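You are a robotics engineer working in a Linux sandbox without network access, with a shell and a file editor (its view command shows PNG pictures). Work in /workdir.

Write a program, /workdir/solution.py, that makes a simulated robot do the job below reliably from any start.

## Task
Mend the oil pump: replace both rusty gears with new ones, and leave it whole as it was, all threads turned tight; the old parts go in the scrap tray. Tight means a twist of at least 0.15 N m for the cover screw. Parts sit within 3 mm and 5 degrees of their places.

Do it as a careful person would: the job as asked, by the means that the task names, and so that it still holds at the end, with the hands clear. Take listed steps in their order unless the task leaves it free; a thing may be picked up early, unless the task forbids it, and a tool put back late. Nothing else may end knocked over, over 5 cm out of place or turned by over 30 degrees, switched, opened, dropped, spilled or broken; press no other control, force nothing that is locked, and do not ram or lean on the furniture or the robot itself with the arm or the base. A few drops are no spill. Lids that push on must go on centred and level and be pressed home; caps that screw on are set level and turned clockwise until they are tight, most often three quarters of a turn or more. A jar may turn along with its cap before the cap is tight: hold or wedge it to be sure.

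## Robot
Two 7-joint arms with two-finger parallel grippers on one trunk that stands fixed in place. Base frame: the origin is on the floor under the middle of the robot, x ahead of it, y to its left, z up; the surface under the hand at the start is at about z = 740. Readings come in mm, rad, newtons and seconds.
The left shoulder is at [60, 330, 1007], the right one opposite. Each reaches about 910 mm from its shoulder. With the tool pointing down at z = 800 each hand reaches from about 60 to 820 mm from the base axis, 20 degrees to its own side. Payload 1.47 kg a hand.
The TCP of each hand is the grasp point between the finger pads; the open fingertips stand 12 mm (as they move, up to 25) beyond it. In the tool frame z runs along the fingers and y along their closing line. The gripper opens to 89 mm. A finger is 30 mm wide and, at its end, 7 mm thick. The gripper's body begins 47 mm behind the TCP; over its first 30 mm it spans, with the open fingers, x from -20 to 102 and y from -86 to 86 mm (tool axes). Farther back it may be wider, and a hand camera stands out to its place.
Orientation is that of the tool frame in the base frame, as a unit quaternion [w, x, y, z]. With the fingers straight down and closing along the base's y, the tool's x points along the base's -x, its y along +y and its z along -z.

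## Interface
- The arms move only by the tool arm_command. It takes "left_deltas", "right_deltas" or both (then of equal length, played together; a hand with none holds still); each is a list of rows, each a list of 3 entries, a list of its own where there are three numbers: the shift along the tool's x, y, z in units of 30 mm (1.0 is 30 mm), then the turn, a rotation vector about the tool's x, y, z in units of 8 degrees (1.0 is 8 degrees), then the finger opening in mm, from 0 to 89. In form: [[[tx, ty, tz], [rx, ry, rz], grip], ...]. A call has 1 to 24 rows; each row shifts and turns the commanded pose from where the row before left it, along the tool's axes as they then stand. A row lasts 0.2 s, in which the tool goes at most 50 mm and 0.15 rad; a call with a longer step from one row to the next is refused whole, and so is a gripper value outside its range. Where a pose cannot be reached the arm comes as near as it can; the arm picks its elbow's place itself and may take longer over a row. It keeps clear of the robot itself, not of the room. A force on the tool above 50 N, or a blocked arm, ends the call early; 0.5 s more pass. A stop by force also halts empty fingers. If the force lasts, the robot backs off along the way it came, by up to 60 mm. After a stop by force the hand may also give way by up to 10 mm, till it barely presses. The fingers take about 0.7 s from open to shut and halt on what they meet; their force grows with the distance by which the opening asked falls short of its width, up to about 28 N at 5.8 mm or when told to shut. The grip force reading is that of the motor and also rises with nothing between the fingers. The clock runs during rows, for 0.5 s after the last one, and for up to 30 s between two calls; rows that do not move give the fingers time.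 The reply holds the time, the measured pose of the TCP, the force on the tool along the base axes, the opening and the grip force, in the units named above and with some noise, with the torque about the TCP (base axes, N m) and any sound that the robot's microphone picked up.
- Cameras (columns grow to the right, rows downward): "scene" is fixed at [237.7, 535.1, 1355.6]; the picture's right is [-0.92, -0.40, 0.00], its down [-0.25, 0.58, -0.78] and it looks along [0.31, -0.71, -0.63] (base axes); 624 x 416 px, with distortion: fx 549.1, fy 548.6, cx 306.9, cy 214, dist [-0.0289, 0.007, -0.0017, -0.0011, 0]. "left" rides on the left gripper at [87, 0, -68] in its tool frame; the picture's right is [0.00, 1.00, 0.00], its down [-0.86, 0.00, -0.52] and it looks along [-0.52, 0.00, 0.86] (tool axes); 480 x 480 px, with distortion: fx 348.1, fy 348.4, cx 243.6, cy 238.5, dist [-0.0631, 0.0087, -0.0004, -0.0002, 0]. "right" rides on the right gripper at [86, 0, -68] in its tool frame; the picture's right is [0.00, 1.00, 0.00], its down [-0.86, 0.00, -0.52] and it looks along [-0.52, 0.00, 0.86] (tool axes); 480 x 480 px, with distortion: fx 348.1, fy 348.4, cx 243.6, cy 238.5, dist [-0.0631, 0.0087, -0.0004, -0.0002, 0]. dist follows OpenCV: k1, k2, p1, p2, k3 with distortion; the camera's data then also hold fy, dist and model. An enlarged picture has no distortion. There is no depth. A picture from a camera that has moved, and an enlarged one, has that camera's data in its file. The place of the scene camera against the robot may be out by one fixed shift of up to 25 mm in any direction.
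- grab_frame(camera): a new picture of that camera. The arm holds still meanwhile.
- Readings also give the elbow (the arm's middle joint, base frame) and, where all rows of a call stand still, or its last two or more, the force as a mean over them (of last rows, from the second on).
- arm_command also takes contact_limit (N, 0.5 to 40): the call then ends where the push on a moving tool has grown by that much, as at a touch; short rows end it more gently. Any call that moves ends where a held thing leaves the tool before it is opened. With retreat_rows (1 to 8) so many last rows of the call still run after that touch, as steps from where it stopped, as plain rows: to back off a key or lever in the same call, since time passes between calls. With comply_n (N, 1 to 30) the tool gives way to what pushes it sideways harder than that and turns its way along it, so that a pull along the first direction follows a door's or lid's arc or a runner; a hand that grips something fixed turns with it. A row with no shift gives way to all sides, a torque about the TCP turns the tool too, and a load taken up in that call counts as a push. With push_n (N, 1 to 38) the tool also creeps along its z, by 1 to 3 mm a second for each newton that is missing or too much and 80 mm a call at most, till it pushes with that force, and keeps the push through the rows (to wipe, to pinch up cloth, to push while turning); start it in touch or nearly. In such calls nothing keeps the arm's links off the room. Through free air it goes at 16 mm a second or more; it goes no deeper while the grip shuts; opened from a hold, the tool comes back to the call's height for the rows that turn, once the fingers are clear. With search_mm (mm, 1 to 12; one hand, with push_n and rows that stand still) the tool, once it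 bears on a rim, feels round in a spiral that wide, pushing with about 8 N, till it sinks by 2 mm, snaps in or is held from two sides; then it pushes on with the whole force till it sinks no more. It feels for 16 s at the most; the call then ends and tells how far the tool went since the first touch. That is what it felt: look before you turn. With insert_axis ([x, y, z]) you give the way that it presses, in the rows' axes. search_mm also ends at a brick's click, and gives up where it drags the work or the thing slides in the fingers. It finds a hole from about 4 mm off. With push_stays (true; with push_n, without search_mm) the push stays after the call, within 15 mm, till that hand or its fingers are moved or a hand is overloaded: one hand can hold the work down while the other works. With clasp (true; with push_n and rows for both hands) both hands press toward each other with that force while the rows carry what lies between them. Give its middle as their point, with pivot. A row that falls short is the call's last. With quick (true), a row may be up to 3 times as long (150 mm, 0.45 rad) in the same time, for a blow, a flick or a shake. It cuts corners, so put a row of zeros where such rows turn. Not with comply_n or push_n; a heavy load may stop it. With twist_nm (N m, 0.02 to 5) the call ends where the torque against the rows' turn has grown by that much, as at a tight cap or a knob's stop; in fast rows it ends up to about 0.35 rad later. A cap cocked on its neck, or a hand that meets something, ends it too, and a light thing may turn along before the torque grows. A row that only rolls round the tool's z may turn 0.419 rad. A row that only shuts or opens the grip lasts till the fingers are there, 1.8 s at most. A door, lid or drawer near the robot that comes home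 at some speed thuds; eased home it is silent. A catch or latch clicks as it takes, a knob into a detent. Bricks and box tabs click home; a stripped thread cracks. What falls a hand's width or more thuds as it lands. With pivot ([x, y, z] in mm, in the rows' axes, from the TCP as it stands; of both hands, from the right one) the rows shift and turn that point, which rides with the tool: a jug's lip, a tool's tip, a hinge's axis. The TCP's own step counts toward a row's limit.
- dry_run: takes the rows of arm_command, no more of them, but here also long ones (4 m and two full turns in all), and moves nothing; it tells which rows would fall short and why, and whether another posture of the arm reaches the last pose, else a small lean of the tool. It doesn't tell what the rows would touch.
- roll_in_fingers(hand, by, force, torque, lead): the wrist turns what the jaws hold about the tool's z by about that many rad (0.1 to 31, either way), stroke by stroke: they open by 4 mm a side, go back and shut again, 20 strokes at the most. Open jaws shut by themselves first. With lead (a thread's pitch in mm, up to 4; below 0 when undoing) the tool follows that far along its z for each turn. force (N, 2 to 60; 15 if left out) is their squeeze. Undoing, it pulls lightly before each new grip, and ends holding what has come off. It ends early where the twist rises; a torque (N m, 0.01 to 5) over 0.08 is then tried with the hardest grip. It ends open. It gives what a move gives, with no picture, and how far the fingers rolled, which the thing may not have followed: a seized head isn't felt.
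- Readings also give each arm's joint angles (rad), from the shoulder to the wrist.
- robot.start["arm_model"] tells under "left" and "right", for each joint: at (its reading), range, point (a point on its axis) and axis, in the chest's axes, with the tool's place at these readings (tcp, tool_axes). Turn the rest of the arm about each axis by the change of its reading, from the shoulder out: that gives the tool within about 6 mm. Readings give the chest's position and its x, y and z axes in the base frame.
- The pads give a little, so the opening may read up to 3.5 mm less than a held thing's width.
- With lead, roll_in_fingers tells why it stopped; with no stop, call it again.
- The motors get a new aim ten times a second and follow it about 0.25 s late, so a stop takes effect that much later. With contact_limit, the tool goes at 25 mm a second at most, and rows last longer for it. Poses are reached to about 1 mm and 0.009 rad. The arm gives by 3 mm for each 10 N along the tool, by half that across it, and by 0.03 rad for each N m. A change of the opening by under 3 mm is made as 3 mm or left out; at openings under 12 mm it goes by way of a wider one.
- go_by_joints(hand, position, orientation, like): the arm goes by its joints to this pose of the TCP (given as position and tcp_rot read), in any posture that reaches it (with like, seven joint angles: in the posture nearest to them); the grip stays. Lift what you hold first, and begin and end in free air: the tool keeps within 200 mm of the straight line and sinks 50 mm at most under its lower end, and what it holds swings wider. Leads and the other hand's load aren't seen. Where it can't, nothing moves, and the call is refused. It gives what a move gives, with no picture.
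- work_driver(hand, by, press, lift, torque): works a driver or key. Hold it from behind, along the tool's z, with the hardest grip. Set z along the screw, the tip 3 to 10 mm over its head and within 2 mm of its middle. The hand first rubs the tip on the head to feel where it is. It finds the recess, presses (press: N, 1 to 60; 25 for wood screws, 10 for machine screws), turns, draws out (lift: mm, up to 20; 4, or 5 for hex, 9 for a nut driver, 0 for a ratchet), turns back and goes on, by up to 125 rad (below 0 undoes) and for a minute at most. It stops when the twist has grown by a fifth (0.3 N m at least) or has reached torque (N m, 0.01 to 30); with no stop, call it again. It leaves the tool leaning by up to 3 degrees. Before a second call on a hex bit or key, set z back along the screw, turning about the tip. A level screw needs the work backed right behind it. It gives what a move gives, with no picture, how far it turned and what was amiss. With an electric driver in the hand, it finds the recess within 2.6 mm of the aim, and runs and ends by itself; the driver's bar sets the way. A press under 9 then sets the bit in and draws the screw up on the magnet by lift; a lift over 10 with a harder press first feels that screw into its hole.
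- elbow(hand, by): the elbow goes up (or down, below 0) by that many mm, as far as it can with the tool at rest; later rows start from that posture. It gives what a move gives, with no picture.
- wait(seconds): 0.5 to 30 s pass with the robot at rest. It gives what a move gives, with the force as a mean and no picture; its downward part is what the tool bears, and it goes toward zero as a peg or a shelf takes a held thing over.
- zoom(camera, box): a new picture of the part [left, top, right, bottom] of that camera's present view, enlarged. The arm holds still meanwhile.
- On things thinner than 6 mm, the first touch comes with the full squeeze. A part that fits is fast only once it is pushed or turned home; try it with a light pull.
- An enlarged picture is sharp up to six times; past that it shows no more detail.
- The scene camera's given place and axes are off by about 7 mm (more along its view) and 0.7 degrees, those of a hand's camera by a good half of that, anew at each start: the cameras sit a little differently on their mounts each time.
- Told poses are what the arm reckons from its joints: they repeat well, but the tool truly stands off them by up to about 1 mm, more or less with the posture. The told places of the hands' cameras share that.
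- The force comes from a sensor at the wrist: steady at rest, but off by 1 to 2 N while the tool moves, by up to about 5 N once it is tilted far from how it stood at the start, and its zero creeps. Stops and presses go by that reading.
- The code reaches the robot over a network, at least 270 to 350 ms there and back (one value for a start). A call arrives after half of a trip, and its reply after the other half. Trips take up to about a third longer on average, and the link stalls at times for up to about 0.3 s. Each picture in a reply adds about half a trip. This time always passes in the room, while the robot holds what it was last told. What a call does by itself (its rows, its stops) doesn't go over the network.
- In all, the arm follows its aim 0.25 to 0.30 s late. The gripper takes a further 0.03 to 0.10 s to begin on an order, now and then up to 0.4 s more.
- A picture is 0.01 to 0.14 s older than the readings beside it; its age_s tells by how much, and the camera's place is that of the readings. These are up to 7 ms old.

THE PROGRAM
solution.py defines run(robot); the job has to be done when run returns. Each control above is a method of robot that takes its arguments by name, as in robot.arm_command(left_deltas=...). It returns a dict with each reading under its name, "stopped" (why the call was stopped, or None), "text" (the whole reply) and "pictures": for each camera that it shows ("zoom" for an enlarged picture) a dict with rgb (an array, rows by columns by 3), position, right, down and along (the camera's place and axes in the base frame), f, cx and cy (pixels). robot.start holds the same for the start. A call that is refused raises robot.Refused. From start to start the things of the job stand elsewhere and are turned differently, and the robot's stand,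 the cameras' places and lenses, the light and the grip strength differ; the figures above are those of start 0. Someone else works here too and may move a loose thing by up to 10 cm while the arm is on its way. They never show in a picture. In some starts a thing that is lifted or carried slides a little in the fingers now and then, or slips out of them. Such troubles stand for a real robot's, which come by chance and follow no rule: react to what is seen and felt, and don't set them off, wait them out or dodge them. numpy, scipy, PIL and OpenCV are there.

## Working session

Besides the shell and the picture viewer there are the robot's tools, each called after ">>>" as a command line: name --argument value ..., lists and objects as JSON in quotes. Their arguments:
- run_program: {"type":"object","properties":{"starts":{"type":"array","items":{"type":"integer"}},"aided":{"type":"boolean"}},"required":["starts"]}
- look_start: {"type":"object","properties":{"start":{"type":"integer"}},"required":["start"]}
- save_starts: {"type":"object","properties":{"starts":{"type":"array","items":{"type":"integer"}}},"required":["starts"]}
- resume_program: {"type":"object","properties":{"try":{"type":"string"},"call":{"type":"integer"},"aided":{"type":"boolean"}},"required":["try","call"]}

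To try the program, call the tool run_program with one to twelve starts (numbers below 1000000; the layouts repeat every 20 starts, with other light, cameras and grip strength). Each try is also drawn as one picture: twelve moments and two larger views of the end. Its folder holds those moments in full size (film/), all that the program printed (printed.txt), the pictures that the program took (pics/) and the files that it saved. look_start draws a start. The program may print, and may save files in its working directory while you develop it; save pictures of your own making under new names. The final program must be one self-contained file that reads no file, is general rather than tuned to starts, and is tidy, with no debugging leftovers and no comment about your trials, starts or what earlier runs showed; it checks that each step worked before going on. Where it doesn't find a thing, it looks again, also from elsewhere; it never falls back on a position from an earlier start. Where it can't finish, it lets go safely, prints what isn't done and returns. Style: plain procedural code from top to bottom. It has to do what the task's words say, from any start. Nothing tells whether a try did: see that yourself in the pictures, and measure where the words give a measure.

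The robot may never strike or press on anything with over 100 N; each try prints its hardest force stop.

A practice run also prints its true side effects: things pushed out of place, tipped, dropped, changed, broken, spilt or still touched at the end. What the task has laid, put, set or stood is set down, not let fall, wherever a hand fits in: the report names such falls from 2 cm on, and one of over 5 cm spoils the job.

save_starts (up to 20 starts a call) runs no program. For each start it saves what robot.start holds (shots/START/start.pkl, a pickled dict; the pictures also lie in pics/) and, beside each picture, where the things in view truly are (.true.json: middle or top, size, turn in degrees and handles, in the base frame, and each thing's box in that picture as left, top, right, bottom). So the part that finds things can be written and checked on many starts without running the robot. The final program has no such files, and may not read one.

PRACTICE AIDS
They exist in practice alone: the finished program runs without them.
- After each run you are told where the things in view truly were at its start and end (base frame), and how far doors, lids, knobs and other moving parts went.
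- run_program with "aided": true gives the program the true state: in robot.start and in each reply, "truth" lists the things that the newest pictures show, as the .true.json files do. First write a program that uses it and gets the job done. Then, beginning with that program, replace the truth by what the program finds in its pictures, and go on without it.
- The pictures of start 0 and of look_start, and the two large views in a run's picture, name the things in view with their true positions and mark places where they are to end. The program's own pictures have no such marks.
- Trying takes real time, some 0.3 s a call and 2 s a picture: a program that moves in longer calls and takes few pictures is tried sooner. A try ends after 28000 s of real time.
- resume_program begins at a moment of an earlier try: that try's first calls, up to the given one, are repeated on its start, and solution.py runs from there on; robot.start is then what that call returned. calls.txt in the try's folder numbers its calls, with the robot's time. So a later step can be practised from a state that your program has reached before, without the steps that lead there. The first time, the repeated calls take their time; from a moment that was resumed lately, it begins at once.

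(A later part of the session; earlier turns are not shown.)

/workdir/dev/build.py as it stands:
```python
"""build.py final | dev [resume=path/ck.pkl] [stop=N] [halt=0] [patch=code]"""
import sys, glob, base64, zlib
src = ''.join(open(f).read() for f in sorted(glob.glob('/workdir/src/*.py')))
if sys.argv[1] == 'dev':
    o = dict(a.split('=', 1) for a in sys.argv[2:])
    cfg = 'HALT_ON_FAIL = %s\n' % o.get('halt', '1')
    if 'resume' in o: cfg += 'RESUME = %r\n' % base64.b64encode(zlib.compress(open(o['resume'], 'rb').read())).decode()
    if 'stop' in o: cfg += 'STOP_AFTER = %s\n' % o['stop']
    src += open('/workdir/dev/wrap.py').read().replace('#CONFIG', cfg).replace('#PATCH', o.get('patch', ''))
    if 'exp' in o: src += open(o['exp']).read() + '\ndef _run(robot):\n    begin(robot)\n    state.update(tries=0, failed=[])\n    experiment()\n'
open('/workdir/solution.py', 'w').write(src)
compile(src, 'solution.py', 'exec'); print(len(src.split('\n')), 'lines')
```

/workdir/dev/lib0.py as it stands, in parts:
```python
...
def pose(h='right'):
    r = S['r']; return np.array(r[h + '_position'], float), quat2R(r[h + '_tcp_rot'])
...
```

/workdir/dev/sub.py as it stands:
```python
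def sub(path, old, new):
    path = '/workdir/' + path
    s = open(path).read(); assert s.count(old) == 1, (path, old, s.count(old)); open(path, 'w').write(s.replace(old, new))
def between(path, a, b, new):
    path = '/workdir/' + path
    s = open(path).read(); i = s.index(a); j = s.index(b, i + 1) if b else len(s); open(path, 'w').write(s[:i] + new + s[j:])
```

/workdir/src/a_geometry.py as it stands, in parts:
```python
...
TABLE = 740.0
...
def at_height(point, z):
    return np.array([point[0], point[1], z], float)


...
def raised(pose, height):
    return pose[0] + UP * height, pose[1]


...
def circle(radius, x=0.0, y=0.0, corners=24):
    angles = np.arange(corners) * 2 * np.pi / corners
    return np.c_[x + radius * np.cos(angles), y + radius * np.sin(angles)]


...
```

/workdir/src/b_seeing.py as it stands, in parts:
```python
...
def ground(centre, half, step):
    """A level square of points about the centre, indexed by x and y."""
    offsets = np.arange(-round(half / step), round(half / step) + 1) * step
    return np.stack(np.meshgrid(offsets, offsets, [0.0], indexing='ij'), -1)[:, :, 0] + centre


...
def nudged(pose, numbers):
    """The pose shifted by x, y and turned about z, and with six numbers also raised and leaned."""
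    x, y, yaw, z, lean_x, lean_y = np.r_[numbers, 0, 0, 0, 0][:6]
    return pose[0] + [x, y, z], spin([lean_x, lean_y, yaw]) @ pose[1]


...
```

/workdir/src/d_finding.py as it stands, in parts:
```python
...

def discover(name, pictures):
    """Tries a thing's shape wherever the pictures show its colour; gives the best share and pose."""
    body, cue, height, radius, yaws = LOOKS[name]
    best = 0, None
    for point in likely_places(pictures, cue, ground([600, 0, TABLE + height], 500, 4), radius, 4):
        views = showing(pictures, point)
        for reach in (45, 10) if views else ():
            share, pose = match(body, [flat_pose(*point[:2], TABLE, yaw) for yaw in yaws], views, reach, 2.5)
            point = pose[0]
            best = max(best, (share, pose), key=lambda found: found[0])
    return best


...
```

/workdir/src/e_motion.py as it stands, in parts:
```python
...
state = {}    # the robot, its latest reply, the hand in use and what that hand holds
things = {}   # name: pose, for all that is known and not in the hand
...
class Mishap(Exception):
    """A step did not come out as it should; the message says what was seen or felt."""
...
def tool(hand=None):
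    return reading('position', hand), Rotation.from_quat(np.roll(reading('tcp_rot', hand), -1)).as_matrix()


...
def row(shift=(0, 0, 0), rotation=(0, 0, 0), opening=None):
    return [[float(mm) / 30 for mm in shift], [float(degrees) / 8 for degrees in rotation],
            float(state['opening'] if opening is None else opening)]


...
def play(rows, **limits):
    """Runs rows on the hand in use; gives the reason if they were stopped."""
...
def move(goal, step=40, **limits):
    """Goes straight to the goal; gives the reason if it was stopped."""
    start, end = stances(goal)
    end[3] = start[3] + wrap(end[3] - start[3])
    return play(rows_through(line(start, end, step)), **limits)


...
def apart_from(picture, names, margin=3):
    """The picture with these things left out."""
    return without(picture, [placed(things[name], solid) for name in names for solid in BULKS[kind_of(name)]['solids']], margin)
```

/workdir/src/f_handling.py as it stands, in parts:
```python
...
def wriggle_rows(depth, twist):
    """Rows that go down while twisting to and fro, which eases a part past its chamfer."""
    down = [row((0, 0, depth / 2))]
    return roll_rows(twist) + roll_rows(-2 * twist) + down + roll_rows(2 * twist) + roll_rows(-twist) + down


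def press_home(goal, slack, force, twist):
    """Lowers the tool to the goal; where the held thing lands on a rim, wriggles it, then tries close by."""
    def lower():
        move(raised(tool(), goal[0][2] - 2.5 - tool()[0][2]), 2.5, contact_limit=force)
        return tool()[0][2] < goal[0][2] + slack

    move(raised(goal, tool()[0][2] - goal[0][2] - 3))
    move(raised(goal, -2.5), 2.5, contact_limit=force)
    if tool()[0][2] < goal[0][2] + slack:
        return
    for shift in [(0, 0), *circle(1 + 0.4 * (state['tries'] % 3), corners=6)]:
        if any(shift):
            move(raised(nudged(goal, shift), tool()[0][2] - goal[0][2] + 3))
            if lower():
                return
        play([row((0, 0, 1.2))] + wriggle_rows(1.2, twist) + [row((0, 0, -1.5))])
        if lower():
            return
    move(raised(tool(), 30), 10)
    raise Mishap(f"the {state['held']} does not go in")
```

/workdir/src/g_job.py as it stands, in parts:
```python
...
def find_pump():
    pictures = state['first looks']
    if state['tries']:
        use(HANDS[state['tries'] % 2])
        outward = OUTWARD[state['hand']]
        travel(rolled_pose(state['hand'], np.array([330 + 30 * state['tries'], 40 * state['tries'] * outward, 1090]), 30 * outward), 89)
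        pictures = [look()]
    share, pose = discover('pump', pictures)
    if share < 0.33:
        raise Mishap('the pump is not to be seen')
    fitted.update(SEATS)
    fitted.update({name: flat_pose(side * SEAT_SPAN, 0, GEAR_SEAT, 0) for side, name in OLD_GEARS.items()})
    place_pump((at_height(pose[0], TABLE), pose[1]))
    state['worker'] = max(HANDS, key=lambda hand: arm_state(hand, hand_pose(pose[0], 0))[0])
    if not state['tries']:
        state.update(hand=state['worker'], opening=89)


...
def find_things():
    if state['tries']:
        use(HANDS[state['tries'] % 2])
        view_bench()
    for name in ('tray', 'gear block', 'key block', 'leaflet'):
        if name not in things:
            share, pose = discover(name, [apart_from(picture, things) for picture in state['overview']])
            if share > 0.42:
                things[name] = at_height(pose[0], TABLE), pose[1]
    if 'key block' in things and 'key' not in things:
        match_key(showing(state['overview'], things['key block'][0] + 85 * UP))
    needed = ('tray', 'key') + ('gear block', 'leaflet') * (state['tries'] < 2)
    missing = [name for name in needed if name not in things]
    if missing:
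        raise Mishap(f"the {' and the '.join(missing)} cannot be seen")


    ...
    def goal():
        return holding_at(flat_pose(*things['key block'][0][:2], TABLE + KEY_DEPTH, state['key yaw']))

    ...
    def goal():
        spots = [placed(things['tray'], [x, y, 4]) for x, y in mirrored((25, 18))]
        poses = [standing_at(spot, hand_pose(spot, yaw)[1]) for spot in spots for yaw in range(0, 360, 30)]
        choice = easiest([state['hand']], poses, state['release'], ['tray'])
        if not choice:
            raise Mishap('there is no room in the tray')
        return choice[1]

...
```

View /workdir/v/a.png

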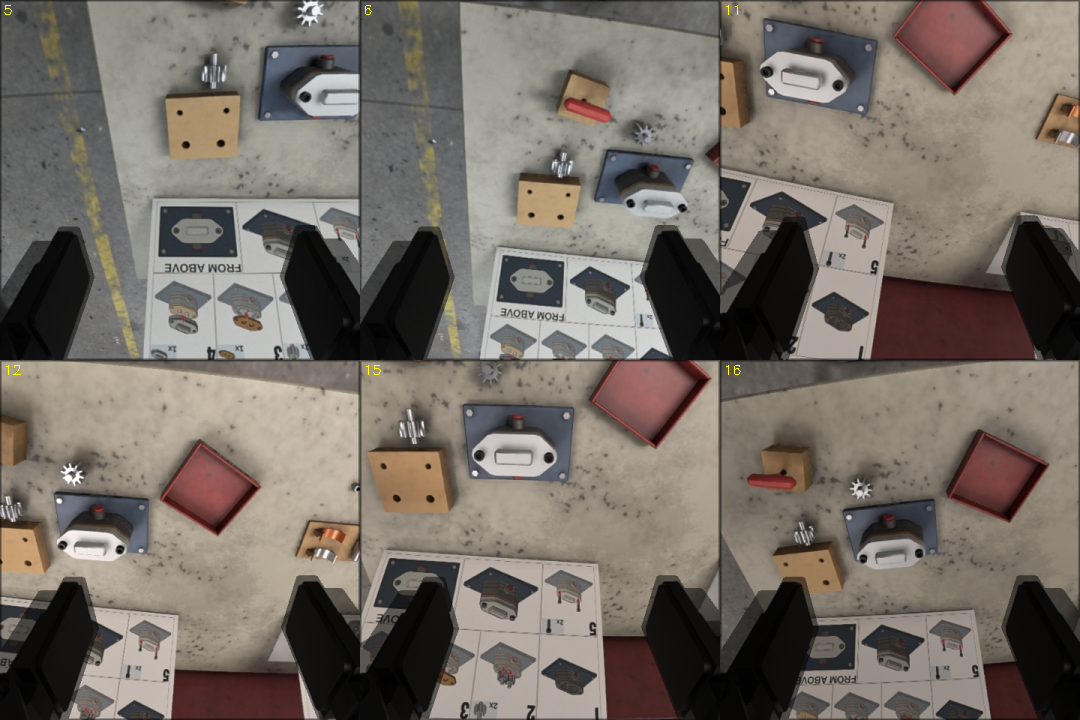

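```bash
cd /workdir && python3 - <<'EOF'
import sys; sys.path.insert(0, 'dev')
from sub import *
sub('src/d_finding.py', '''def discover(name, pictures):
    """Tries a thing's shape wherever the pictures show its colour; gives the best share and pose."""''', '''def discover(name, pictures, middle):
    """Tries a thing's shape wherever the pictures show its colour round the middle; gives the best share and pose."""''')
sub('src/d_finding.py', "ground([600, 0, TABLE + height], 500, 4), radius, 4):", "ground(at_height(middle, TABLE + height), 420, 4), radius, 5):")
sub('src/g_job.py', "discover('pump', pictures)", "discover('pump', pictures, (500, 0))")
sub('src/g_job.py', "            share, pose = discover(name, [apart_from(picture, things) for picture in state['overview']])\n",
    "            pictures = [apart_from(picture, things) for picture in state['overview']]\n            share, pose = discover(name, pictures, things['pump'][0] - [120, 0, 0])\n")
between('src/f_handling.py', 'def press_home(', None, '''def press_home(goal, slack, force, twist):
    """Lowers the tool until it bears; where the held thing has landed on a rim, wriggles it, then tries close by."""
    def lower(target):
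        move(raised(target, goal[0][2] - 8 - target[0][2]), 2.5, contact_limit=force)
        return tool()[0][2] < goal[0][2] + slack

    target = raised(goal, tool()[0][2] - goal[0][2] - 3)
    for shift in [(0, 0), *circle(1 + 0.4 * (state['tries'] % 3), corners=6)]:
        target = nudged(raised(goal, tool()[0][2] - goal[0][2] + (4 if any(shift) else -3)), shift)
        move(target)
        if lower(target):
            return
        play([row((0, 0, 2))] + wriggle_rows(1.6, twist) + [row((0, 0, -3))])
        if lower(tool()):
            return
    move(raised(tool(), 30), 10)
    raise Mishap(f"the {state['held']} does not go in")
'''.replace("    target = raised(goal, tool()[0][2] - goal[0][2] - 3)\n", ""))
EOF
sed -n '/^def press_home/,$p' src/f_handling.py; grep -h "press_home" runs/029_*/printed.txt | grep -v "home key" | sed -E 's/ +/ /g' | cut -c1-140; grep -h -B1 -A1 "'contact_limit': 8" runs/029_start33/moves.txt | sed -E 's/ +/ /g' | cut -c1-170 | sed -n 7,20p
```

```text
def press_home(goal, slack, force, twist):
    """Lowers the tool until it bears; where the held thing has landed on a rim, wriggles it, then tries close by."""
    def lower(target):
        move(raised(target, goal[0][2] - 8 - target[0][2]), 2.5, contact_limit=force)
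        return tool()[0][2] < goal[0][2] + slack

    for shift in [(0, 0), *circle(1 + 0.4 * (state['tries'] % 3), corners=6)]:
        target = nudged(raised(goal, tool()[0][2] - goal[0][2] + (4 if any(shift) else -3)), shift)
        move(target)
        if lower(target):
            return
        play([row((0, 0, 2))] + wriggle_rows(1.6, twist) + [row((0, 0, -3))])
        if lower(tool()):
            return
    move(raised(tool(), 30), 10)
    raise Mishap(f"the {state['held']} does not go in")
 566.6 #257 press_home new gear 1 calls 2 off [ 0.5 0.3 -0.7] tip [ 0.5 0.5 -0.7] lean 0.2 F [0. 0. 0.5]
 590.7 #272 press_home new gear 2 calls 2 off [ 0.4 0.9 -0.4] tip [ 0.3 0.7 -0.4] lean 0.7 F [-1.1 -1.7 1.4]
 617.0 #287 press_home plate calls 2 off [ 1.1 -0.4 1. ] tip [ 1.1 -0.5 1. ] lean 0.8 F [-2.7 1.7 5. ]
 642.3 #302 press_home cover calls 2 off [ 0.8 0.1 -0.3] tip [ 0.8 0.2 -0.3] lean 0.8 F [-0.1 0.7 0.1]
 515.3 #217 press_home new gear 1 calls 2 off [ 0.5 -0.2 -0.6] tip [ 0.4 -0.3 -0.6] lean 0.5 F [-1.4 -1.6 3.5]
 548.3 #237 press_home new gear 2 calls 2 off [0.2 0.1 0.4] tip [0.3 0. 0.4] lean 0.1 F [-1. -1.1 3.1]
 576.3 #252 press_home plate calls 2 off [-0. 0.3 0.5] tip [0. 0.5 0.5] lean 0.8 F [ 0.5 -1.9 3.2]
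 605.3 #269 press_home cover calls 2 off [-0.1 -0.2 -0.7] tip [-0.1 -0.3 -0.7] lean 0.1 F [ 1. -1.9 3.1]
 629.1 #266 press_home new gear 1 calls 2 off [ 0.1 -0.1 -1. ] tip [-0.1 -0.1 -1. ] lean 0.2 F [-1.4 -0.9 3.4]
 660.4 #283 press_home new gear 2 calls 2 off [ 0.2 -0.1 -0.5] tip [ 0.3 -0.1 -0.5] lean 0.6 F [-0.8 0.1 1.3]
 686.2 #298 press_home plate calls 2 off [0.3 0.9 0.2] tip [0.3 0.9 0.2] lean 0.6 F [-1.3 -1.2 3.1]
 712.5 #313 press_home cover calls 2 off [-0. -0.3 -1.1] tip [-0. -0.5 -1.1] lean 0.1 F [-0.7 -0.7 0.9]
 592.4 #258 press_home new gear 1 calls 2 off [ 0.2 -0.4 -0.3] tip [ 0.2 -0.4 -0.3] lean 0.2 F [-1.1 1.5 2. ]
 618.8 #273 press_home new gear 2 calls 2 off [ 0.3 0.5 -0.3] tip [ 0.3 0.5 -0.3] lean 0.5 F [-2.8 -1.6 4.9]
 656.0 #290 press_home plate calls 2 off [0.5 0.8 0.5] tip [0.6 0.6 0.6] lean 0.7 F [-2.1 -1.4 4.9]
 682.0 #305 press_home cover calls 2 off [ 0.4 0.3 -0.6] tip [ 0.3 0.5 -0.6] lean 1.0 F [-0.5 -0.1 0.8]
 364.0 #163 right arm_ rows 10 {'twist_nm': 0.5} p [599.0, -114.0, 891.8] roll 338.2 lean 0.2 F [-2.2, -1.7, 4.7] T [-0.07, 0.1, -0.01] w 15.7 gf 27 j [-2, 28, 28, 96, -1
--
 588.1 #257 right arm_ rows 1 p [599.4, -53.5, 862.2] roll 236.5 lean 0.2 F [0.1, -0.3, -1.7] T [0.04, 0.01, 0.0] w 11.9 gf 27 j [31, 32, -4, 91, 3, 57, -58] bend 57 | | 
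 592.4 #258 right arm_ rows 17 {'contact_limit': 8} p [599.7, -54.9, 823.1] roll 236.7 lean 0.2 F [-1.1, 1.5, 2.0] T [0.02, 0.07, 0.01] w 11.9 gf 27 j [30, 35, -4, 93, 3,
 594.5 #259 right arm_ rows 1 p [599.7, -54.9, 823.0] roll 236.7 lean 0.2 F [0.0, -0.1, -0.3] T [0.0, -0.03, 0.01] w 28.0 gf 0 j [30, 35, -4, 93, 3, 52, -58] bend 52 | | 
--
 614.3 #272 right arm_ rows 1 p [599.6, -84.8, 863.4] roll 252.5 lean 0.5 F [0.3, -0.4, -1.8] T [0.06, 0.03, 0.0] w 11.5 gf 27 j [27, 29, -3, 95, 2, 56, -74] bend 55 | | 
 618.8 #273 right arm_ rows 18 {'contact_limit': 8} p [599.6, -84.8, 823.1] roll 252.5 lean 0.3 F [-2.8, -1.6, 4.9] T [0.01, 0.12, 0.01] w 11.5 gf 27 j [27, 32, -3, 97, 2
 621.0 #274 right arm_ rows 1 p [599.6, -84.8, 823.1] roll 252.5 lean 0.3 F [-0.1, -0.1, -0.2] T [0.0, -0.04, 0.01] w 28.3 gf 0 j [27, 32, -3, 97, 2, 50, -74] bend 50 | |
--
 652.7 #289 right arm_ rows 1 p [599.8, -69.0, 845.5] roll 65.0 lean 0.6 F [0.2, -0.2, -2.3] T [0.03, 0.01, 0.0] w 53.9 gf 27 j [45, 34, -24, 94, 17, 56, 105] bend 54 | |
 656.0 #290 right arm_ rows 12 {'contact_limit': 8} p [599.8, -68.2, 819.1] roll 64.5 lean 0.5 F [-2.1, -1.4, 4.9] T [-0.3, 0.18, -0.08] w 53.9 gf 27 j [45, 36, -24, 95, 
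 657.7 #291 right arm_ rows 1 p [599.7, -68.1, 819.1] roll 64.6 lean 0.5 F [0.3, -0.2, -0.5] T [0.03, 0.03, 0.0] w 69.6 gf 0 j [45, 36, -24, 95, 18, 52, 105] bend 50 | | 
--
```

```bash
cd /workdir && python3 dev/build.py dev halt=0
```

```text
1629 lines
```

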